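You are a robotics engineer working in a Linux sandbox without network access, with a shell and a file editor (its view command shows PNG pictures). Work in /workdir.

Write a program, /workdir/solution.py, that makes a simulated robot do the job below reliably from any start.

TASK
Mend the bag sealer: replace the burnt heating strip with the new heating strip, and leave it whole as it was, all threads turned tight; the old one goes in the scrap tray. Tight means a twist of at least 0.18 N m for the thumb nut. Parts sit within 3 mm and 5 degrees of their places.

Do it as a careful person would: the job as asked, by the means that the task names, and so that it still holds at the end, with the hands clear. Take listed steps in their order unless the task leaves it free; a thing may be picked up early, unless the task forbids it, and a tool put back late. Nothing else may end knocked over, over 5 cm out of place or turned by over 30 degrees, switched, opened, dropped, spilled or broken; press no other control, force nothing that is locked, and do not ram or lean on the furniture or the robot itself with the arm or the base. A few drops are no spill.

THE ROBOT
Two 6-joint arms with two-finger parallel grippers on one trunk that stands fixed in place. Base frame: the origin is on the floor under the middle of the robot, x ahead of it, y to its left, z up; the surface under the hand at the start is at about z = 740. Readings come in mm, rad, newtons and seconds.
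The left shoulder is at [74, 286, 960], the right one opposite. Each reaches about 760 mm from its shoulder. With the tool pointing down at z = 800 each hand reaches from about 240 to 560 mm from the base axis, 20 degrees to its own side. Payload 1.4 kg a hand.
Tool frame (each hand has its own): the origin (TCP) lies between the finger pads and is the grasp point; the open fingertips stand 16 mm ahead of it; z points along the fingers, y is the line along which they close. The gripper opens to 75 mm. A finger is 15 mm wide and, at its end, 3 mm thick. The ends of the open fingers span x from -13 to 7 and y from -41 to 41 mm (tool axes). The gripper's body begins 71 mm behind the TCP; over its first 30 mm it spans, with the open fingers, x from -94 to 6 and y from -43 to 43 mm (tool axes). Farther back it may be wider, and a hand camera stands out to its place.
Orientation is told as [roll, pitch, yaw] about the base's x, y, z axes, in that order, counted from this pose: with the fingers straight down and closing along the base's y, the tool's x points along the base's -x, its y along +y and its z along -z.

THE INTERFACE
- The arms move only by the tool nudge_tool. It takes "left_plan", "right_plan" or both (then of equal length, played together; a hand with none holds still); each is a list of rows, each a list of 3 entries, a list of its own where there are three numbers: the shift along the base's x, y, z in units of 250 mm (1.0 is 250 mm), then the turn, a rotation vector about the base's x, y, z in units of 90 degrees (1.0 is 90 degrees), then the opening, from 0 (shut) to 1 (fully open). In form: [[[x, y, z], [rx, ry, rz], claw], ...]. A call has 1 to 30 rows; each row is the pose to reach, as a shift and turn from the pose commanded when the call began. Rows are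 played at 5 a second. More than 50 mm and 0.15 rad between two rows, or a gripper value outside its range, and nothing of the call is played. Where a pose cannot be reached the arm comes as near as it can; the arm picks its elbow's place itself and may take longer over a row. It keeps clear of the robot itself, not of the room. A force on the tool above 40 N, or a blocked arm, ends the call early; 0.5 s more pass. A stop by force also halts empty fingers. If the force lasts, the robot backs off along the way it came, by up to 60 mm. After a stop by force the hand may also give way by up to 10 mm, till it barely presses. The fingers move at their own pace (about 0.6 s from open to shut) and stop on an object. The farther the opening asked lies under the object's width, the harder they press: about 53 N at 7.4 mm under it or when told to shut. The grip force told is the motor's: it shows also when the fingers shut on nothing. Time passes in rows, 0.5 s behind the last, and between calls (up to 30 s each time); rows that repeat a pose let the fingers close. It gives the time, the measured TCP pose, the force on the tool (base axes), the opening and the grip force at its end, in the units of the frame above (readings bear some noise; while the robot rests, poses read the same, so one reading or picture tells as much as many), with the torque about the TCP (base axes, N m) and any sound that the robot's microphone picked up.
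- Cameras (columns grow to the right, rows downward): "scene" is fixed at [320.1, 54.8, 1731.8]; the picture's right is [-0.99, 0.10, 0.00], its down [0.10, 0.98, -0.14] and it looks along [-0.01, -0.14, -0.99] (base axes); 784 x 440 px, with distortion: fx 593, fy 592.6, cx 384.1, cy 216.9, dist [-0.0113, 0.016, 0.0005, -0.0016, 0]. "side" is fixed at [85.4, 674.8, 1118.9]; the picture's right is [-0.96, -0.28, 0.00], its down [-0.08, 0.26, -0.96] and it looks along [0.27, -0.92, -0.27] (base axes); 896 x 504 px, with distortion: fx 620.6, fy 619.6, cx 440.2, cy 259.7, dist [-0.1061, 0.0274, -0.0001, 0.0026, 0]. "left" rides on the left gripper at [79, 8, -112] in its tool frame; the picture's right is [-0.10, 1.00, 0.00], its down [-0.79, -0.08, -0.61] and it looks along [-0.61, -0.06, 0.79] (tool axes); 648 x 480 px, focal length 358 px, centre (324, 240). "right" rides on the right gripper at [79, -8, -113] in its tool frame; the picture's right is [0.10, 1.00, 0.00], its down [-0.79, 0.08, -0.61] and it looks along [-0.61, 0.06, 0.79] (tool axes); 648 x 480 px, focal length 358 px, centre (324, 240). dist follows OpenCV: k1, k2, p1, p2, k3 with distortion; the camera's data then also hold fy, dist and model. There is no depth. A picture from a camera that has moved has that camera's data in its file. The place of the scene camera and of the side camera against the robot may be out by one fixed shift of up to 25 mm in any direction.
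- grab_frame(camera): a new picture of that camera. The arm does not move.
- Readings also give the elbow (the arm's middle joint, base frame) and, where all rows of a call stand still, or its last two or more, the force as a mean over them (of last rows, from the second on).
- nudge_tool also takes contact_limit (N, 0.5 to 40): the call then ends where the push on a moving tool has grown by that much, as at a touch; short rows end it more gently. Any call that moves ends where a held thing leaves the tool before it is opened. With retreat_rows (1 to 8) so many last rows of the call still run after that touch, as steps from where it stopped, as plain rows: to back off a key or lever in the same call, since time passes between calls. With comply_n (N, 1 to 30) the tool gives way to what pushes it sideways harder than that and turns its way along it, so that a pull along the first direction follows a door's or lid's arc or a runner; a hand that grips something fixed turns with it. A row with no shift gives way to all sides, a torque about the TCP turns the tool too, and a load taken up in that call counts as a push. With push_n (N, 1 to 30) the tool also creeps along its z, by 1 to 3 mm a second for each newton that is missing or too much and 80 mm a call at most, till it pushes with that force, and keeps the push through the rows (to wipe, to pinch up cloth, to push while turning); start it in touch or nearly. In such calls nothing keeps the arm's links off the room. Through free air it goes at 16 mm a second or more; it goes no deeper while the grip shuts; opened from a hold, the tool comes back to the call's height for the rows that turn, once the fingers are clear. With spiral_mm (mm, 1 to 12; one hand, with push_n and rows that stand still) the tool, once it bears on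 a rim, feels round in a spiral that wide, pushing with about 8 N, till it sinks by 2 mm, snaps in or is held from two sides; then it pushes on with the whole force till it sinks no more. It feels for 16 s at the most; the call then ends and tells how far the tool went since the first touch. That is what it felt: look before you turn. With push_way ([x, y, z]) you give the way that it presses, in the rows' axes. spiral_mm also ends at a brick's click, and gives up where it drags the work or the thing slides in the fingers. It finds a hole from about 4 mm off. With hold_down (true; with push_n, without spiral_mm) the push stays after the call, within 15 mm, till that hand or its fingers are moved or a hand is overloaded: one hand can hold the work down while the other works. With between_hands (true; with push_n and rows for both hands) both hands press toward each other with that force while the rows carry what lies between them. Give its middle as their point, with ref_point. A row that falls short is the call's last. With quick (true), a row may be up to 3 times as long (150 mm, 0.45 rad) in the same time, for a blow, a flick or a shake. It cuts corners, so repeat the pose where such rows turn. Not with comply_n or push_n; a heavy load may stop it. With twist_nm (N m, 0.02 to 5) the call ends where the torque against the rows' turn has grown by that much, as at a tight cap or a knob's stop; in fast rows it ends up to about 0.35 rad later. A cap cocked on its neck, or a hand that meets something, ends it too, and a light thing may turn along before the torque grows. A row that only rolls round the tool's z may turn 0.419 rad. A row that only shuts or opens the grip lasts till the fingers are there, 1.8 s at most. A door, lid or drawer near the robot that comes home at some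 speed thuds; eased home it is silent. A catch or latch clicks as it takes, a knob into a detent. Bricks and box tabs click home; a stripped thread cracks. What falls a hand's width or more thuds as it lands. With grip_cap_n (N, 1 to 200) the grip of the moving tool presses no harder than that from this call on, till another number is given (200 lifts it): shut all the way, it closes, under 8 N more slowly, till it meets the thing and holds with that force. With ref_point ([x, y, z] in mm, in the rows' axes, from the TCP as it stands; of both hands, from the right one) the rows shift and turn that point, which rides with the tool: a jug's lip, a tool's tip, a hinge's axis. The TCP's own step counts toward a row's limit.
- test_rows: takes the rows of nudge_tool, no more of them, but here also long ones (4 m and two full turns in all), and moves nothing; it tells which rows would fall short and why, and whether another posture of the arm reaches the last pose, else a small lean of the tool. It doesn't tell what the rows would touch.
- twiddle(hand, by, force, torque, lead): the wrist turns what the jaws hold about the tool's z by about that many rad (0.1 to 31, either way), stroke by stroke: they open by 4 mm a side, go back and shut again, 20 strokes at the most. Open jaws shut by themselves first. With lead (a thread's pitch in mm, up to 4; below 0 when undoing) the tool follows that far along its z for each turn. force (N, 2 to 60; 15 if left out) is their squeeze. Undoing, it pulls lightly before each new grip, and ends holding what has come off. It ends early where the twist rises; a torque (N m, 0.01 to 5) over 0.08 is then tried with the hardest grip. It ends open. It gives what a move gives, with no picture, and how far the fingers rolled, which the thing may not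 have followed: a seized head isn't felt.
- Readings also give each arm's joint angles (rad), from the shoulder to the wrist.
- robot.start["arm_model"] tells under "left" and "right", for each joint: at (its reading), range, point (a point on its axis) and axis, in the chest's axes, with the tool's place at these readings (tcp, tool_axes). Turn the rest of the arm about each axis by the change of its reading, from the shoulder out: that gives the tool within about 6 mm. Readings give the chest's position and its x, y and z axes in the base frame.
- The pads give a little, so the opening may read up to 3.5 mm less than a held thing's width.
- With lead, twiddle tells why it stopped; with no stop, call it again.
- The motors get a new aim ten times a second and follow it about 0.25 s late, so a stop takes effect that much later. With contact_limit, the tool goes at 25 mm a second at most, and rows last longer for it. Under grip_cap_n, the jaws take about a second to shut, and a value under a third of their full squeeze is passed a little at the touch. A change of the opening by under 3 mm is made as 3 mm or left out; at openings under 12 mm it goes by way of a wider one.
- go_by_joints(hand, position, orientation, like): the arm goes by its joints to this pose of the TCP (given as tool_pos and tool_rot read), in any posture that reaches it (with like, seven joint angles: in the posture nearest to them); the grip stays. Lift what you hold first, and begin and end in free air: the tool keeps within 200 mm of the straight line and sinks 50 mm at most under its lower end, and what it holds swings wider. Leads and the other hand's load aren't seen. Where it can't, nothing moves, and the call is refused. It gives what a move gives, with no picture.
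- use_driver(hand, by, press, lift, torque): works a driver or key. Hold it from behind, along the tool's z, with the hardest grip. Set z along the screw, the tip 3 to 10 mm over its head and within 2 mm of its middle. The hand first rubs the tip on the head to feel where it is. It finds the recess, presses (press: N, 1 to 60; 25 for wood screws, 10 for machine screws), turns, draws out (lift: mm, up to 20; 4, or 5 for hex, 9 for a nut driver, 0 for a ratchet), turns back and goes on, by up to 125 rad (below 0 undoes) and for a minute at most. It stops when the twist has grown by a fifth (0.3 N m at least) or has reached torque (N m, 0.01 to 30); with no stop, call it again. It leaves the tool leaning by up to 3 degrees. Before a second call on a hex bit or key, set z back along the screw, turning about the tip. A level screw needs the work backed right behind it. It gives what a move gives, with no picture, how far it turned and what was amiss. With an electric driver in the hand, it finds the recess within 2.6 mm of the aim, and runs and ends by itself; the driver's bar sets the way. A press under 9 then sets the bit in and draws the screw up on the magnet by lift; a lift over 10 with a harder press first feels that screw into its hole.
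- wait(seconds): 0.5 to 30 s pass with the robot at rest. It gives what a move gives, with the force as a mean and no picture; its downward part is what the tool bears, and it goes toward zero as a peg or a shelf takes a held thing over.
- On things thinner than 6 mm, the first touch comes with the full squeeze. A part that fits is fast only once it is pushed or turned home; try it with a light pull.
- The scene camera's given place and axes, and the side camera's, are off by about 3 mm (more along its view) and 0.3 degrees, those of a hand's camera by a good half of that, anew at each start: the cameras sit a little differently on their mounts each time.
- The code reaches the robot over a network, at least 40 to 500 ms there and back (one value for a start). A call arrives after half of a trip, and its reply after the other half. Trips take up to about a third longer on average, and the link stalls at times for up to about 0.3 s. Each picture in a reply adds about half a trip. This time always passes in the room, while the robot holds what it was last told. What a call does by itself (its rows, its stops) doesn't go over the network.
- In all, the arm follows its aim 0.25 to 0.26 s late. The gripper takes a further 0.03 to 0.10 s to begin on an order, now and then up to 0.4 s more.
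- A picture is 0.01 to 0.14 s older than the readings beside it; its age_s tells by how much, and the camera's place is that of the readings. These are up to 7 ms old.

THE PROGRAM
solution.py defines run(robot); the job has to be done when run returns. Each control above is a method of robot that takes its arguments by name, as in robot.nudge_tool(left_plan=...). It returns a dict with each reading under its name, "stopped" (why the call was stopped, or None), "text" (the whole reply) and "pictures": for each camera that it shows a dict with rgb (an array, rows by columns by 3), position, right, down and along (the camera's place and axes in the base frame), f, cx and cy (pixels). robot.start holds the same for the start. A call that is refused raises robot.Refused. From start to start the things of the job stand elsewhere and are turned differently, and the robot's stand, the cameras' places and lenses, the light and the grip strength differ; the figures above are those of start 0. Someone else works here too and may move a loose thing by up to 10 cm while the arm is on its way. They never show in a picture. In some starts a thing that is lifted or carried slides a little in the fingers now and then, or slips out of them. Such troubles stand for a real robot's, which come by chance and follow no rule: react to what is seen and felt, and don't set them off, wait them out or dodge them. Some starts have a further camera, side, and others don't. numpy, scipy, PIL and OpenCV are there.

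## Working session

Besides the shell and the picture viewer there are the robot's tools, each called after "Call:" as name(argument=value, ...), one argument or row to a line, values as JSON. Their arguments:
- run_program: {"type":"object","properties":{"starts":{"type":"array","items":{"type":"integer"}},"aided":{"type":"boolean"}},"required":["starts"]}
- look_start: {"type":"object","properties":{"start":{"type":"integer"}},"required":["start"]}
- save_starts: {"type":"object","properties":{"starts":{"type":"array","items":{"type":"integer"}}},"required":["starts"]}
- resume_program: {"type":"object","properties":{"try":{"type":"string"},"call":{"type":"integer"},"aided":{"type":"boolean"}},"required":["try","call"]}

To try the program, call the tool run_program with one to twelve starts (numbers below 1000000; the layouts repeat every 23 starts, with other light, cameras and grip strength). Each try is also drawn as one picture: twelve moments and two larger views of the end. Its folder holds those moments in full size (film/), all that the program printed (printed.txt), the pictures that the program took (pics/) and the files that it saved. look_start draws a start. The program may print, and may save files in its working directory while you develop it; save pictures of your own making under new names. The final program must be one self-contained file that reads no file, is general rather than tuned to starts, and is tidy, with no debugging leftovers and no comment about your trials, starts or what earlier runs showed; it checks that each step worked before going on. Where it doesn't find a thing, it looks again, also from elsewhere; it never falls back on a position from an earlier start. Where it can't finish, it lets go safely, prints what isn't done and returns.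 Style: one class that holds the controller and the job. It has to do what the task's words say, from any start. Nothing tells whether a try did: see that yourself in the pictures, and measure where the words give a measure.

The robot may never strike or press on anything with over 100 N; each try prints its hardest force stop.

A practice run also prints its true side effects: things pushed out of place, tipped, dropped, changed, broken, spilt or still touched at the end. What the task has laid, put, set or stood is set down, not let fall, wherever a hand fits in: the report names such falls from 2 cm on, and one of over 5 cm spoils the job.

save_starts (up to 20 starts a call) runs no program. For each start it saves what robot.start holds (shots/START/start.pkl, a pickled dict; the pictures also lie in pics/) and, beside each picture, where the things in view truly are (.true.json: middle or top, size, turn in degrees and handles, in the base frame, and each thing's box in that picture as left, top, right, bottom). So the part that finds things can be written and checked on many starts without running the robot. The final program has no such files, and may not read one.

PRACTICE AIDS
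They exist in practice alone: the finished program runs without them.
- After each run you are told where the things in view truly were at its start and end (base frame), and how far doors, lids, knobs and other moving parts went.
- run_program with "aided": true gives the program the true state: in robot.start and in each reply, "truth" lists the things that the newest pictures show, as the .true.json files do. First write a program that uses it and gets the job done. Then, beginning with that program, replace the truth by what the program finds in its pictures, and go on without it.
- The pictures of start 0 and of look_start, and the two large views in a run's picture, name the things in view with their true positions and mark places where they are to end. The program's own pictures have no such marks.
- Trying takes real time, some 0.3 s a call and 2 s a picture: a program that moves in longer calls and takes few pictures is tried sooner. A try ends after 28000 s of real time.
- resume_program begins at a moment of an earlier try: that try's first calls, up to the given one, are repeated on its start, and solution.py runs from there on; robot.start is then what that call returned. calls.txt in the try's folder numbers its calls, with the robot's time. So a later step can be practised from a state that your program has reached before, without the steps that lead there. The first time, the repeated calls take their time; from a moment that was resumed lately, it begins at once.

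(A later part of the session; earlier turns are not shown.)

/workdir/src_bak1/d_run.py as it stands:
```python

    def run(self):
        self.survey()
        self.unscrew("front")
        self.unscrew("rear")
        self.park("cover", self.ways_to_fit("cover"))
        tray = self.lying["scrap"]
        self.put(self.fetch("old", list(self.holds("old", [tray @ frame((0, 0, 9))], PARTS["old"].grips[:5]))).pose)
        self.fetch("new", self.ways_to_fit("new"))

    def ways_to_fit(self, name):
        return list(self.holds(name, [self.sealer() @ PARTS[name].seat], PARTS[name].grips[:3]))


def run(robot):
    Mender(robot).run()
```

```bash
cd /workdir; sed -n 600,882p src/c_job.py; cat src/d_run.py
```

```text
        """Each (hand, grip, pose) by which a part can be held at one of the poses."""
        first = self.tries // 2 % len(grips)
        for grip in grips[first:] + grips[:first]:
            for hand in ("right", "left"):
                ways = (self.way_to_hold(hand, name, pose, grip) for pose in poses)
                way = next((way for way in ways if way is not None), None)
                if way is not None:
                    yield SimpleNamespace(hand=hand, grip=grip, pose=way)

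    def bare_table(self):
        """A grid of places on the table, and how far the table or the spares tray is seen to be bare around each."""
        tops = [top_view(view, TABLE, (390, -65), (240, 540), 5) for view in self.overviews]
        places = tops[0][0]
        bare = np.any([(maps["table"] + maps["green"] > 0.5) & seen for _, maps, seen in tops], axis=0)
        bare = (bare & (places[..., 0] < 565)).astype(np.uint8)
        bare = cv2.morphologyEx(bare, cv2.MORPH_CLOSE, np.ones((3, 3), np.uint8))
        return places, cv2.distanceTransform(bare, cv2.DIST_L2, 3) * 5

    def barred_to(self, name):
        """Blocks in which a part isn't put down: around the other things, beyond the hinge and in the scrap tray."""
        taken = {other: pose for other, pose in self.reserved.items() if other in self.fitted} | self.lying
        return self.blocks([name])[1:] + BODY + [
            (self.sealer(), (-460, -300, -RAIL), (-150, 50, 0)), (self.lying["scrap"], (-160, -55, -4), (160, 55, 12)),
            *[(pose, self.parts[other].hull[0] - 10, self.parts[other].hull[-1] + 10)
              for other, pose in taken.items() if other in PARTS and other != name]]

    def free_spots(self, name, near):
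        """Places on the table or in the spares tray where a part can lie with room around it, the nearest first."""
        thing = self.parts[name]
        places, clear = self.bare_table()
        yaws = [0] if thing.round else yaw_of(self.sealer()) + np.arange(-90, 90, 15) * DEG
        points = places[::3, ::3][clear[::3, ::3] > 20] + thing.depth * UP
        poses = np.repeat([flat((0, 0, 0), yaw) for yaw in yaws], len(points), axis=0)
        poses[:, :3, 3] = np.tile(points, (len(yaws), 1))
        balls = np.tile(thing.balls, (len(poses), 1, 1))
        balls[..., :3] = thing.balls[:, :3] @ poses[:, :3, :3].transpose(0, 2, 1) + poses[:, None, :3, 3]
        cells = (balls[..., 1::-1] - places[0, 0, 1::-1]) / 5
        free = np.minimum(gap(balls, self.barred_to(name)), sample(clear, cells).min(1) - thing.half[1])
        cost = (np.linalg.norm(poses[:, :2, 3] - near[:2, 3], axis=1) + 4 * np.maximum(0, poses[:, 0, 3] - 480)
                - 5 * np.minimum(free, 35) - 60 * abs(poses[:, :3, 0] @ near[:3, 0]))
        if thing.round:    # a nut is hard to get at beside the sealer, under its lever, close by and far out
            cost -= 3 * np.minimum(gap(balls, [(self.sealer(), (-900, -400, -RAIL), (145, 60, 0))]), 90)
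            cost += 3 * np.maximum(0, abs(poses[:, 0, 3] - 360) - 60)
        return (raised(poses[i], self.floor_at(poses[i, :3, 3]) - TABLE) for i in np.argsort(cost) if free[i] > 12)

    def can_carry(self, name, take, pose):
        """Whether there is a free way from above where a part is taken to above that pose, and from there home."""
        start, goal = raised(take.pose @ take.grip, self.hover(name, take.pose)), raised(pose @ take.grip, HOVER)
        held = SimpleNamespace(name=name, pose=inv(take.grip))
        return self.route(take.hand, start, goal, 24, held) and self.route(take.hand, goal, HOME[take.hand], 37, None)

    def way_to_park(self, name, takes, then=None):
        """A free spot and the one of the ways to take the part that can put it there.

        then: ways to hold it, one of which must be able to take it from that spot.
        """
        def within_reach(spot, hold):
            return all(self.way_to_hold(hold.hand, name, frame(shift) @ spot, hold.grip) is not None
                       for shift in box((-6, 6), (-6, 6), (0,)))

        for margin, take in product((9, 1.5), takes):
            for spot in self.free_spots(name, take.pose):
                way = self.way_to_hold(take.hand, name, spot, take.grip, margin)
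                if (way is not None and self.room(take.hand, raised(way @ take.grip, 60), 32, self.blocks()) > 20
                        and any(within_reach(spot, hold) for hold in then or [take])
                        and self.can_carry(name, take, way)):
                    return take, way
        raise Setback(f"no place to put the {self.parts[name].title} down")

    def ways_to_goal(self, name):
        """The ways to hold a part where it is to end: the burnt strip in the scrap tray, the others on the sealer."""
        if name in NUTS:
            return [self.plan_turning(name)]
        if name == "old":
            spots = [self.lying["scrap"] @ flat((x, y, self.parts[name].depth), yaw * DEG) for x, y, yaw in SCRAP_SPOTS]
            return list(self.holds(name, spots, self.parts[name].grips[:5]))
        return list(self.holds(name, [self.sealer() @ self.parts[name].seat], self.parts[name].grips[:3]))

    def way_to_take(self, name, ends):
        """The first of the given ways to hold a part that can take it from where it is, and its pose then; or None."""
        ways = ((end, self.way_to_hold(end.hand, name, self.place_of(name), end.grip)) for end in ends)
        return next(((end, way) for end, way in ways if way is not None), None)

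    def way_to_move(self, name, then):
        return self.way_to_park(name, self.holds(name, [self.place_of(name)], self.parts[name].grips), then)

    def reserve_spots(self):
        """Keep spots for the cover and, if it has to change hands, the burnt strip: few places suit them."""
        self.reserved = {}
        for name in ("old", "cover"):
            if name in self.fitted and (name == "cover" or not self.way_to_take(name, self.ways_to_goal(name))):
                with suppress(Setback):
                    self.reserved[name] = self.way_to_move(name, self.ways_to_goal(name))[1]

    def turning_range(self, hand, grip, seat, ahead):
        """The lowest and the highest yaw to which a hand can turn a nut at that seat, or None if it can't get there."""
        blocks = self.blocks(PARTS)

        def fits(yaw, heights):
            tool = flat(seat[:3, 3], yaw) @ grip
            return all(self.room(hand, raised(tool, height), 37, blocks) > 6 for height in heights)

        def limit(side):
            yaws = ahead + side * 5 * DEG * np.arange(17)
            return next((yaw for yaw, beyond in zip(yaws, yaws[1:]) if not fits(beyond, (2, 10 + 5 * side))), yaws[-1])

        return (limit(-1), limit(1)) if fits(ahead, (0, HOVER + THREAD)) else None

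    def plan_turning(self, name):
        """The hand, the grip and the range of yaws with which a nut is best turned on its stud."""
        seat, best = self.sealer() @ self.parts[name].seat, None
        for hand in SIDE:
            x, y = seat[:2, 3] - (60, 300 * SIDE[hand])
            ahead = np.arctan2(y, x)
            for rank, grip in enumerate(TURNING_GRIPS):
                low, high = self.turning_range(hand, grip, seat, ahead) or (ahead, ahead)
                score = min(high - low, 2.4) - 0.1 * rank - 0.05 * np.hypot(x, y) / 100
                if high - low > 0.6 and (not best or score > best.score):
                    spare = max(0, high - low - 2.4) / 2
                    best = SimpleNamespace(hand=hand, grip=grip, low=low + spare, high=high - spare, score=score,
                                           pose=flat(seat[:3, 3], ahead))
        if not best:
            raise Setback(f"no hand can turn the {self.parts[name].title}")
        return best

    # ------------------------------------------------------------ taking and putting

    def opening_for(self, name, hand, pose, grip):
        """The widest opening that has room around a part. On the sealer it is one that can't take hold of the rail."""
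        thing, on_rail = self.parts[name], pose[2, 3] > TABLE + RAIL and name not in NUTS
        widest = thing.opening if is_tilted(pose @ grip) else 32 if on_rail else 75
        rooms = {wide: self.room_at_part(hand, name, pose, grip, wide)
                 for wide in thing.opening + np.array([12, 6, 0]) if wide <= widest}
        return next(wide for wide, room in rooms.items() if room > min(9, rooms[thing.opening]) - 0.5)

    def approach(self, name, take):
        """Bring the open fingers around a part, looking first. Returns the part's pose as the hand has it."""
        thing, hand, pose = self.parts[name], take.hand, take.pose
        for _ in range(3):
            opening = self.opening_for(name, hand, pose, take.grip)
            self.travel(hand, raised(pose @ take.grip, HOVER), opening)
            view = self.look(hand)
            if name in self.fitted:
                seen = raised(self.see_sealer(view) @ thing.seat, self.fitted[name])
            else:
                self.last[name] = self.lying.pop(name)
                seen = self.see_part(view, name, pose)
            turned = 0 if thing.round else wrap(2 * (yaw_of(seen) - yaw_of(pose))) / 2
            slope = 0 if thing.round or abs(seen[2, 0]) < 2.5 * DEG else np.arcsin(seen[2, 0])
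            before, pose = pose, sloped(seen[:3, 3], yaw_of(pose) + turned, slope)
            if name not in self.fitted:
                self.lying[name] = pose
            if np.linalg.norm(at(pose @ take.grip, TIP) - at(before @ take.grip, TIP)) < 7 and abs(turned) < 4 * DEG:
                break
        if not thing.round:
            tip = at(pose @ take.grip, TIP)
            pose = raised(pose, at(inv(pose), tip)[2] - at(inv(seen), tip)[2])
        self.settle(hand, raised(pose @ take.grip, thing.depth + 5), 1.8, opening)
        if self.lower(hand, pose @ take.grip) > 3:
            raise Setback(f"the fingers don't get around the {thing.title}")
        return pose

    def shut_on(self, thing, hand):
        """Shut the fingers, and tell whether they have stopped at a part's width."""
        self.set_fingers(hand, 0)
        return -5 < self.state[f"{hand}_grip_width"] - 2 * thing.half[1] < 2.5

    def grasp(self, name, hand, pose):
        """Shut the fingers on a part that lies between them at that pose.

        A tilted hand stands on its lower finger, and has to sink as they shut.
        """
        if is_tilted(self.aim(hand)):
            for _ in range(4):
                self.play(hand, [raised(self.aim(hand), -1)] * 2, self.opening[hand] - 3, True)
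        if not self.shut_on(self.parts[name], hand):
            if name == "old" and name in self.fitted:
                self.uncover()
            raise Setback(f"the fingers missed the {self.parts[name].title}")
        self.hold(name, hand, pose)

    def hold(self, name, hand, pose):
        """Note that the shut fingers hold a part that was at that pose, and have drawn it to their middle."""
        held = inv(self.tool(hand)) @ pose
        if not self.parts[name].round:
            held = frame((0, 0, 0), turn([0, 0, wrap(np.pi - yaw_of(held))])) @ held
        held[1, 3] -= at(held, at(inv(held), TIP) * (0 if self.parts[name].round else (1, 0, 1)))[1]
        self.held = SimpleNamespace(name=name, hand=hand, pose=held, grasped=held)
        if name == self.stray and self.is_fit(name):
            self.stray, self.searched = None, []

    def lift(self):
        """Lift the held part clear of where it lay."""
        hand, name = self.held.hand, self.held.name
        self.lying[name] = self.place_of(name)
        self.fitted.pop(name, None)
        self.rise(hand, self.hover(name, self.lying[name]), 4.0)
        del self.lying[name]

    def put(self, pose):
        """Set the held part down at a pose."""
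        hand, name = self.held.hand, self.held.name
        self.travel(hand, raised(pose @ inv(self.held.pose), HOVER))
        if self.parts[name] is PARTS[name]:
            self.see_held(self.look(hand))
        goal = pose @ inv(self.held.pose)
        self.go(hand, raised(goal, 14), step=12.0)
        if self.lower(hand, raised(goal, -1)) > (7 if self.parts[name].round else 13) + 2 * self.tries:
            raise Setback(f"something is under the {self.parts[name].title}")
        self.lying[name] = pose
        self.let_go(hand, self.parts[name].opening)

    def let_go(self, hand, opening):
        """Ease the hand, open it and raise it."""
        self.held = None
        self.play(hand, [self.tool(hand)] * 2, None, True)
        self.set_fingers(hand, opening)
        self.rise(hand, HOVER, 10.0)

    def fetch(self, name, ends):
        """Take a part in one of the given ways to hold it at its goal; if need be, by way of a free spot.

        Returns that way.
        """
        if ends and not self.way_to_take(name, ends):
            self.park(name, ends)
        if not self.way_to_take(name, ends):
            raise Setback(f"no hand can bring the {self.parts[name].title} to its place")
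        end, way = self.way_to_take(name, ends)
        self.grasp(name, end.hand, self.approach(name, SimpleNamespace(hand=end.hand, grip=end.grip, pose=way)))
        self.lift()
        return end

    def park(self, name, then):
        """Move a part to a free spot from which one of those ways to hold it can take it."""
        take, spot = self.way_to_move(name, then)
        self.grasp(name, take.hand, self.approach(name, take))
        self.lift()
        self.put(spot)

    # ------------------------------------------------------------ a fallen part

    def is_fit(self, name):
        """Whether a part can go to its place the way it lies; the burnt strip may lie either way up."""
        return self.parts[name] is PARTS[name] or name == "old"

    def uncover(self):
        """Count the burnt strip as fallen. It may have left the rail inside the cover, so move that aside."""
        self.clear_hands()
        del self.fitted["old"]
        self.stray, self.lying["old"] = "old", self.lying["cover"]
        self.park("cover", self.ways_to_goal("cover"))

    def examine(self, name):
        """Look at the fallen part from close by, to tell just where and in which attitude it lies.

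        Returns the way in which a nut's top faces, which its brass insert tells.
        """
        stand = next(self.holds(name, [raised(self.lying[name], 20)], self.parts[name].grips), None)
        if stand:
            self.travel(stand.hand, raised(stand.pose @ stand.grip, HOVER), self.parts[name].opening + 12)
            view, fits = self.look(stand.hand), []
            for thing in ATTITUDES[name]:
                self.parts[name] = thing
                found = self.match_part(view, name, self.rest(name, stand.pose), 30)
                fits.append((found.share + 0.3 * (thing is PARTS[name] and found.share > 0.7), thing, found))
            _, self.parts[name], found = max(fits, key=lambda entry: entry[0])
            if found.share > 0.6:
                self.lying[name] = self.rest(name, found.pose)
                brass = colours(view.rgb)["brass"] * shade(view, [at(found.pose, self.parts[name].hull * 0.8)], 0)
                return (view.pose - found.pose)[:3, 3] * (1 if brass.sum() > 15 else -1)
        self.searched.append(at(self.lying[name], self.parts[name].hull))
        raise Setback(f"the {self.parts[name].title} isn't where it seemed to be")

    def way_to_roll(self, name, facing):
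        """A way to take a toppled nut and, at a free spot, a leaning pose from which it falls onto its next face."""
        thing, blocks, spots = self.parts[name], self.blocks([name])[1:], list(self.free_spots(name, self.lying[name]))
        for take in self.holds(name, [self.lying[name]], thing.grips):
            lean = np.arcsin(take.grip[0, 2])
            angle = -75 * DEG * np.sign(lean) if thing.round else 55 * DEG * np.sign(facing @ take.pose[:3, 0])
            if not -36 < (lean + angle) / DEG < 46:
                continue
            height = thing.half[0] * np.sin(abs(angle)) + thing.depth / 2 * (np.cos(angle) - 2)

    # ------------------------------------------------------------ the whole job

    def scrap(self):
        """Lay the burnt strip in the scrap tray, which is found again if it has moved meanwhile."""
        ends = [self.fetch("old", self.ways_to_goal("old"))]
        hand, grip = ends[0].hand, ends[0].grip
        for _ in range(3):
            self.travel(hand, raised(ends[0].pose @ inv(self.held.pose), HOVER))
            if not self.tray_moved("scrap"):
                return self.put(ends[0].pose)
            self.look_over()
            self.find_tray("scrap")
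            ends = [end for end in self.ways_to_goal("old") if end.hand == hand and end.grip is grip]
            if not ends:
                break
        raise Setback("the scrap tray has moved")

    def is_scrapped(self):
        if "old" not in self.lying:
            return False
        corners = at(inv(self.lying["scrap"]) @ self.lying["old"], PARTS["old"].hull)
        return np.all(abs(corners[:, :2]) < (162, 57))

    def steps_left(self):
        """What is still to do, in order, as (description, action)."""
        steps = [] if self.surveyed else [("find the things", self.survey)]
        if self.stray:
            steps.append((f"pick up the {PARTS[self.stray].title}", self.recover))
        if "old" in self.fitted:
            if "new" in self.lying and not self.way_to_take("new", self.ways_to_goal("new")):
                steps.append(("lay the new strip ready", lambda: self.park("new", self.ways_to_goal("new"))))
            steps += [(f"take the {name} nut off", partial(self.unscrew, name)) for name in NUTS if name in self.fitted]
            if "cover" in self.fitted:
                steps.append(("take the cover off", lambda: self.park("cover", self.ways_to_goal("cover"))))
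        if not self.is_scrapped():
            steps.append(("lay the burnt strip in the scrap tray", self.scrap))
        steps += [(f"fit the {PARTS[name].title}", partial(self.install, name))
                  for name in ("new", "cover") if name not in self.fitted or "old" in self.fitted]
        return steps + [(f"screw the {name} nut on", partial(self.screw_on, name))
                        for name in NUTS if name not in self.tight]

    def clear_hands(self):
        """Raise the hands out of the work; one that holds no loose part opens first."""
        for hand in SIDE:
            if at(self.tool(hand), TIP)[2] > TABLE + RAIL + 60:
                continue
            if self.held and self.held.hand == hand:
                self.rise(hand, HOVER, 4.0)
            else:
                self.set_fingers(hand, max(self.opening[hand], self.state[f"{hand}_grip_width"] + 10))
                self.rise(hand, HOVER, 10.0)

    def set_aside(self):
        """Put the held part down on a free spot."""
        held = self.held
        take = SimpleNamespace(hand=held.hand, grip=inv(held.pose), pose=self.tool(held.hand) @ held.pose)
        self.put(self.way_to_park(held.name, [take])[1])

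    def regroup(self):
        """After a setback, free the hands and find the things anew."""
        self.clear_hands()
        if self.held:
            self.look_over()
            self.set_aside()
        if self.surveyed:
            self.find_things()
            if self.tries > 1:
                self.overviews += self.other_views(True)

    def run(self):
        """Work through the steps; after a setback regroup, and go on from the state that is found."""
        trouble = None
        for _ in range(50):
            try:
                if trouble:
                    self.regroup()
                if self.steps_left():
                    self.steps_left()[0][1]()
                trouble, self.tries = None, 0
                if not self.steps_left():
                    self.find_things()
                    if not self.steps_left():
                        print("The sealer is mended.")
                        return
            except TROUBLES as setback:
                trouble, self.tries = setback, self.tries + 1
                print(f"Setback: {setback}.")
                if self.tries > 7:
                    break
        self.give_up()

    def give_up(self):
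        for action in (self.clear_hands, lambda: self.held and self.set_aside(), self.go_home):
            with suppress(*TROUBLES):
                action()
        print("Not done: " + "; ".join(description for description, _ in self.steps_left()) + ".")


def run(robot):
    Mender(robot).run()
```

```bash
cd /workdir; cat src/z_dev.py; cat res.sh; cat build.sh; cat sb.sh; ls runs/055_start120 runs/055_start120/* | head -80
```

```text
# ================= DEV ONLY =================
import pickle as _pk, time as _tm, functools as _ft, os as _os, traceback as _tb
_log = open('log.txt', 'w'); _n = [0]; _M = [None]
np.set_printoptions(suppress=True, linewidth=200)
def L(*a):
    m = _M[0]
    print('%6.1f #%d' % (m.state['time'] if m else 0, _n[0]), *[np.round(x, 2) if isinstance(x, (np.ndarray, float, np.floating)) else x for x in a], file=_log, flush=True)
def pp(T): return '%s %s' % (T[:3, 3].round(1), (Rotation.from_matrix(T[:3, :3]).as_euler('xyz') / DEG).round(1))
def tw(T): return (twist(T) / (1, 1, 1, DEG, DEG, DEG)).round(2)
class _Rb:
    def __init__(s, r): s._r = r; s.start = r.start; s.Refused = r.Refused; s.truth = s.truth0 = None
    def __getattr__(s, k):
        f = getattr(s._r, k)
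        def g(**kw):
            _n[0] += 1; o = f(**kw)
            if o.get('truth'): s.truth = o['truth']
            if o.get('truth') and kw.get('camera') == 'scene': s.truth0 = o['truth']
            if 'time' in o and k != 'grab_frame':
                h = 'left' if 'left_plan' in kw or kw.get('hand') == 'left' else 'right'
                ex = [l[:200] for l in o['text'].split('\n') if not l.startswith(('left_', 'right_', 'chest', 'time', 'left joints', 'right joints'))]
                rows = kw.get(h + '_plan', [[[0] * 3, [0] * 3, 0]])
                print('%6.1f #%d   %s %s n%d d%s r%s %s -> %s F%s M%s w%.1f %.0fN %s' % (o['time'], _n[0], k[:5], h[0], len(rows), (np.array(rows[-1][0]) * 250).round(1), (np.array(rows[-1][1]) * 90).round(1),
                      {a: b for a, b in kw.items() if 'plan' not in a} or '', o[h + '_tool_pos'], o[h + '_force'], o[h + '_moment'], o[h + '_grip_width'], o[h + '_finger_force'], ex or ''), file=_log, flush=True)
            return o
        return g
_locate = locate; _k = [0]
def locate(view, model, guess, spread, about=(0, 0, 0), span=0, swing=0):
    f = _locate(view, model, guess, spread, about, span, swing); _k[0] += 1
    e = lay_out(view, model, f.pose); o, sh = find_edges(view, e, 2); f.pixels = e.pixels; f.shown = e.free & ~covered(view.blind, e.pixels[None])[0]; f.good = (sh > 4) & (abs(o) < 0.9)
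    f.change = twist(frame(np.negative(about)) @ inv(guess) @ f.pose @ frame(about))
    L('  locate', _k[0], model.__qualname__.split('.')[0], 'span', span, 'share', f.share, 'vis', f.visible, 'chg', f.change / (1, 1, 1, DEG, DEG, DEG), 'sd', np.sqrt(np.diag(f.doubt)) / (1, 1, 1, DEG, DEG, DEG))
    im = np.clip(view.rgb[..., ::-1] * 1.1, 0, 255).astype('u1'); im[view.blind > 0, 2] = np.maximum(im[view.blind > 0, 2], 70)
    for p, g, s in zip(f.pixels, f.good, f.shown):
        if s: cv2.circle(im, (int(p[0] * 16), int(p[1] * 16)), 8, (0, 255, 0) if g else (0, 0, 255), -1, cv2.LINE_AA, 4)
    cv2.imwrite('fit%03d.jpg' % _k[0], im)
    return f
def _wrap(name):
    f = getattr(Mender, name)
    @_ft.wraps(f)
    def g(self, *a, **kw):
        if not name.startswith('see'): L('>', name, *[x for x in a if isinstance(x, str)])
        t = _tm.process_time()
        try: r = f(self, *a, **kw)
        except Setback as e:
            if not hasattr(e, 'seen'): L('!! SETBACK', name, e); e.seen = 1
            raise
        if name == 'see_sealer' and 0: L('   belief', self.belief[:12] / DEG, self.belief[12:] / (1, 1, DEG), 'resid', tw(inv(self.sealer()) @ r))
        if name == 'examine': L('   EXAMINED', a[0], self.parts[a[0]].half, self.parts[a[0]].depth, 'upright' * (self.parts[a[0]] is PARTS[a[0]]), pp(self.lying[a[0]]))
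        if name == 'way_to_roll': L('   roll', r and (r.take.hand, pp(r.take.pose @ r.take.grip), pp(r.pose)), 'cpu', _tm.process_time() - t)
        if name == 'way_to_pass': L('   pass', r and (r.take.hand, pp(r.take.pose @ r.take.grip), pp(r.pose), [pp(x) for x in r.tools.values()]), 'cpu', _tm.process_time() - t)
        if name == 'see_held': L('   held', pp(self.held.pose))
        if name == 'plan_turning': L('   plan', r.hand, 'lean', np.arccos(-r.grip[2, 2]) / DEG, r.low / DEG, r.high / DEG)
        if name == 'way_to_park': L('   spot', r[0].hand, pp(r[1]), 'cpu', _tm.process_time() - t)
        if name == 'find_things': L('   shift', tw(self.correction), 'mount', self.mount['left'], self.mount['right'], {k: pp(v) for k, v in self.lying.items()})
        if name == 'find_things' and self.stray: L('   STRAY', self.stray, self.parts[self.stray].half, pp(self.lying[self.stray]), 'truth', [(t.get('name'), t.get('centre'), t.get('yaw'), t.get('tilt')) for t in (self.robot.truth0 or []) if any(w in t.get('name', '') for w in ('strip', 'nut'))])
        if name in _CK:
            self._t = self.state['time']; self._att = {k: [a is v for a in ATTITUDES[k]].index(True) for k, v in self.parts.items()}; _pk.dump({k: v for k, v in vars(self).items() if k not in ('robot', 'state', 'parts')}, open('ck%d.pkl' % _n[0], 'wb')); L('CHECKPOINT', name, _n[0])
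        return r
    setattr(Mender, name, g)
_CK = ('survey', 'unscrew', 'put', 'install', 'screw_on', 'lift', 'start_nut', 'regroup', 'recover')
for _x in _CK + ('see_sealer', 'see_held', 'plan_turning', 'way_to_park', 'approach', 'park', 'fetch', 'regroup', 'takes_twist', 'onto_stud', 'check_seat', 'find_things', 'set_aside', 'examine', 'way_to_roll', 'way_to_pass', 'pass_over'):
    if hasattr(Mender, _x): _wrap(_x)
import sys as _sys
_held_off = Mender.held_off
def _held_off2(self, goal):
    r = _held_off(self, goal); fr = _sys._getframe(1)
    src = _SRC[fr.f_lineno - 1] if _SRC else ''
    tag = 'above' if 'aside @ goal' in src else 'peck' if 'catch - 1' in src else 'down' if 'off = ' in src else 'astray' if 'astray' in src else fr.f_code.co_name
    L('   ' + tag, fr.f_locals.get('attempt', ''), r[0], r[1] / DEG); return r
Mender.held_off = _held_off2
try: _SRC = open(_held_off.__code__.co_filename).read().split('\n')
except Exception: _SRC = None
_is_seated = Mender.is_seated
def _is_seated2(self, seat, pose):
    holes = box((-STUD_X, STUD_X), (0,), (0,)); L('   seated', *(at(inv(seat) @ pose, holes) - holes)); return _is_seated(self, seat, pose)
Mender.is_seated = _is_seated2
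_DROP = dict(p=0.0, left=None, seen=None, n=0, most=3, rng=None, rows=(3, 36), only=None)
_play = Mender.play
def _play2(self, hand, poses, openings=None, touching=False, **options):
    D = _DROP
    if D['p'] and self.held and self.held.hand == hand and not touching:
        if D['rng'] is None: D['rng'] = np.random.default_rng(int(abs(np.sum(self.robot.start['left_tool_pos']) * 10 + np.sum(self.robot.start['right_force']) * 1000)) + D.get('seed', 0))
        if D['seen'] is not self.held:
            D['seen'] = self.held
            ok = D['n'] < D['most'] and not D.get('just') and D['rng'].random() < D['p'] and (not D['only'] or self.held.name in D['only'])
            D['left'] = int(D['rng'].integers(*D['rows'])) if ok else None; D['just'] = False
        if D['left'] is not None:
            if D['left'] < len(poses) - 1:
                k = D['left']; D['left'] = None; D['n'] += 1; D['just'] = True
                w = self.state[hand + '_grip_width']; poses = poses[:k + 2]
                L('DROP', self.held.name, 'row', k, pp(poses[k] @ self.held.pose))
                _play(self, hand, poses, [0] * k + [w + 7] * (len(poses) - k), touching, **options)
                self.go(hand, raised(self.aim(hand), 0), touching=True)
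                self.last[self.held.name] = self.tool(hand) @ self.held.pose; self.stray, self.held = self.held.name, None; self.lying.pop(self.stray, None)
                raise Setback('DROPPED the ' + self.stray)
            D['left'] = max(0, D['left'] - len(poses))
    return _play(self, hand, poses, openings, touching, **options)
Mender.play = _play2
_RESUME = None; _TODO = None
def run(robot):
    r = _Rb(robot)
    if _RESUME:
        import glob
        def dist(f):
            d = _pk.load(open(f, 'rb'))
            return sum(np.linalg.norm(d['sent'][h][:3, 3] - robot.start[h + '_tool_pos']) for h in SIDE) + (abs(d['_t'] - robot.start['time']) * 10 if '_t' in d else 0)
        f = min([f for pat in _RESUME for f in glob.glob('/workdir/runs/' + pat + '.pkl')], key=dist); print('resume', f[14:], round(dist(f), 1))
        m = Mender.__new__(Mender); m.__dict__.update(_pk.load(open(f, 'rb'))); m.robot, m.state = r, robot.start; [m.__dict__.setdefault(k, v) for k, v in dict(last={}, searched=[], correction=frame(m.__dict__.get('shift', (0, 0, 0))), anchor=m.sealer()).items()]; m.parts = {k: ATTITUDES[k][m.__dict__.get('_att', {}).get(k, 0)] for k in PARTS}; _n[0] = int(f.split('ck')[-1][:-4])
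    else: m = Mender(r)
    _M[0] = m
    try: (_TODO or Mender.run)(m)
    except Exception as e:
        _tb.print_exc(file=_log); _log.flush(); print('EXC', repr(e)[:300])
    print('cpu %.0f' % _tm.process_time())
def _after_slip(m, name=None, most=9):
    m.sent = {h: m.reading(h) for h in SIDE}
    name = name or m.stray or (m.held and m.held.name) or next(n for n in NUTS if n in m.fitted)
    if m.held: m.last[name] = m.tool(m.held.hand) @ m.held.pose
    m.held = None; m.stray = name; m.lying.pop(name, None); m.fitted.pop(name, None); m.tries = 1; trouble = True
    for _ in range(most):
        try:
            if trouble: m.regroup()
            if not m.stray: break
            m.recover(); trouble, m.tries = None, 0
            if not m.stray: break
        except Setback as e:
            trouble = e; m.tries += 1; print('Setback', e)
            if m.tries > 2: break
    print('stray' if m.stray else 'recovered', name)

def _topple(m, name, att):
    """turn an upright loose part over on purpose"""
    m.sent = {h: m.reading(h) for h in SIDE}
    orig = PARTS[name]; PARTS[name] = ATTITUDES[name][att]; m.parts[name] = orig; m.stray = name
    way = m.way_to_pass(name)
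    m.grasp(name, way.take.hand, m.approach(name, way.take)); m.lift(); m.pass_over(way); m.set_aside()
    PARTS[name] = orig; m.last[name] = m.lying[name]; m.go_home()

def _topple_nut(m, name, att):
    m.sent = {h: m.reading(h) for h in SIDE}; m.stray = name
    for k in range(att):
        if k: facing = -m.examine(name)
        else: facing = None; m.parts[name] = ATTITUDES[name][2]
        way = m.way_to_roll(name, facing)
        m.grasp(name, way.take.hand, m.approach(name, way.take)); m.lift(); m.put(way.pose); m.lying[name] = way.spot
    m.last[name] = m.lying[name]; m.go_home()
def _series(m, cases):
    for name, att in cases:
        L('=== CASE', name, att)
        try: (_topple_nut if name in NUTS else _topple)(m, name, att)
        except Setback as e: print('toppling failed', e)
        L('=== TOPPLED'); t = m.state['time']; _after_slip(m, name, 6); print(name, att, 'took', round(m.state['time'] - t))
        if m.stray: break
#!/bin/bash
# res.sh "'015_start4/ck149', ..." 'python body using m'   -> builds solution.py for resume_program
cd /workdir
{ echo "_RESUME = [$1]"; echo "def _TODO(m):"; echo "$2" | sed 's/^/    /'; } > /tmp/extra.py
./build.sh /tmp/extra.py
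#!/bin/bash
# build.sh [final | extra.py]
cd /workdir
cat src/a_vision.py src/b_arm.py src/c_job.py src/d_run.py > solution.py
if [ "$1" != final ]; then cat src/z_dev.py $1 >> solution.py; fi
python -m py_compile solution.py
#!/bin/bash
# sb.sh run pattern before after : log lines round the first setback that matches
n=$(grep -n "SETBACK.*$2" runs/$1/log.txt | head -${5:-1} | tail -1 | cut -d: -f1)
sed -n "$((n>$3?n-$3:1)),$((n+$4))p" runs/$1/log.txt | grep -vE "${X:-NOTHING}" | sed -E 's/ +/ /g; s/sd \[.*//; s/\.0([],])/\1/g; s/nudge //; s/.contact_limit.: 15/cl/; s/ \[.stops so far: [0-9]+.\]//' | cut -c1-${W:-175}
runs/055_start120/calls.txt
runs/055_start120/ck131.pkl
runs/055_start120/ck170.pkl
runs/055_start120/ck203.pkl
runs/055_start120/ck244.pkl
runs/055_start120/ck26.pkl
runs/055_start120/ck285.pkl
runs/055_start120/ck46.pkl
runs/055_start120/ck78.pkl
runs/055_start120/film.png
runs/055_start120/fit001.jpg
runs/055_start120/fit002.jpg
runs/055_start120/fit003.jpg
runs/055_start120/fit004.jpg
runs/055_start120/fit005.jpg
runs/055_start120/fit006.jpg
runs/055_start120/fit007.jpg
runs/055_start120/fit008.jpg
runs/055_start120/fit009.jpg
runs/055_start120/fit010.jpg
runs/055_start120/fit011.jpg
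runs/055_start120/fit012.jpg
runs/055_start120/fit013.jpg
runs/055_start120/fit014.jpg
runs/055_start120/fit015.jpg
runs/055_start120/fit016.jpg
runs/055_start120/fit017.jpg
runs/055_start120/fit018.jpg
runs/055_start120/fit019.jpg
runs/055_start120/fit020.jpg
runs/055_start120/fit021.jpg
runs/055_start120/fit022.jpg
runs/055_start120/fit023.jpg
runs/055_start120/fit024.jpg
runs/055_start120/fit025.jpg
runs/055_start120/fit026.jpg
runs/055_start120/fit027.jpg
runs/055_start120/fit028.jpg
runs/055_start120/fit029.jpg
runs/055_start120/fit030.jpg
runs/055_start120/fit031.jpg
runs/055_start120/fit032.jpg
runs/055_start120/fit033.jpg
runs/055_start120/fit034.jpg
runs/055_start120/fit035.jpg
runs/055_start120/fit036.jpg
runs/055_start120/fit037.jpg
runs/055_start120/fit038.jpg
runs/055_start120/fit039.jpg
runs/055_start120/fit040.jpg
runs/055_start120/fit041.jpg
runs/055_start120/fit042.jpg
runs/055_start120/fit043.jpg
runs/055_start120/fit044.jpg
runs/055_start120/fit045.jpg
runs/055_start120/fit046.jpg
runs/055_start120/fit047.jpg
runs/055_start120/fit048.jpg
runs/055_start120/fit049.jpg
runs/055_start120/fit050.jpg
runs/055_start120/fit051.jpg
runs/055_start120/fit052.jpg
runs/055_start120/fit053.jpg
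runs/055_start120/fit054.jpg
runs/055_start120/fit055.jpg
runs/055_start120/fit056.jpg
runs/055_start120/fit057.jpg
runs/055_start120/fit058.jpg
runs/055_start120/fit059.jpg
runs/055_start120/fit060.jpg
runs/055_start120/fit061.jpg
runs/055_start120/fit062.jpg
runs/055_start120/fit063.jpg
runs/055_start120/fit064.jpg
runs/055_start120/fit065.jpg
runs/055_start120/fit066.jpg
runs/055_start120/fit067.jpg
runs/055_start120/fit068.jpg
runs/055_start120/fit069.jpg
runs/055_start120/fit070.jpg
```

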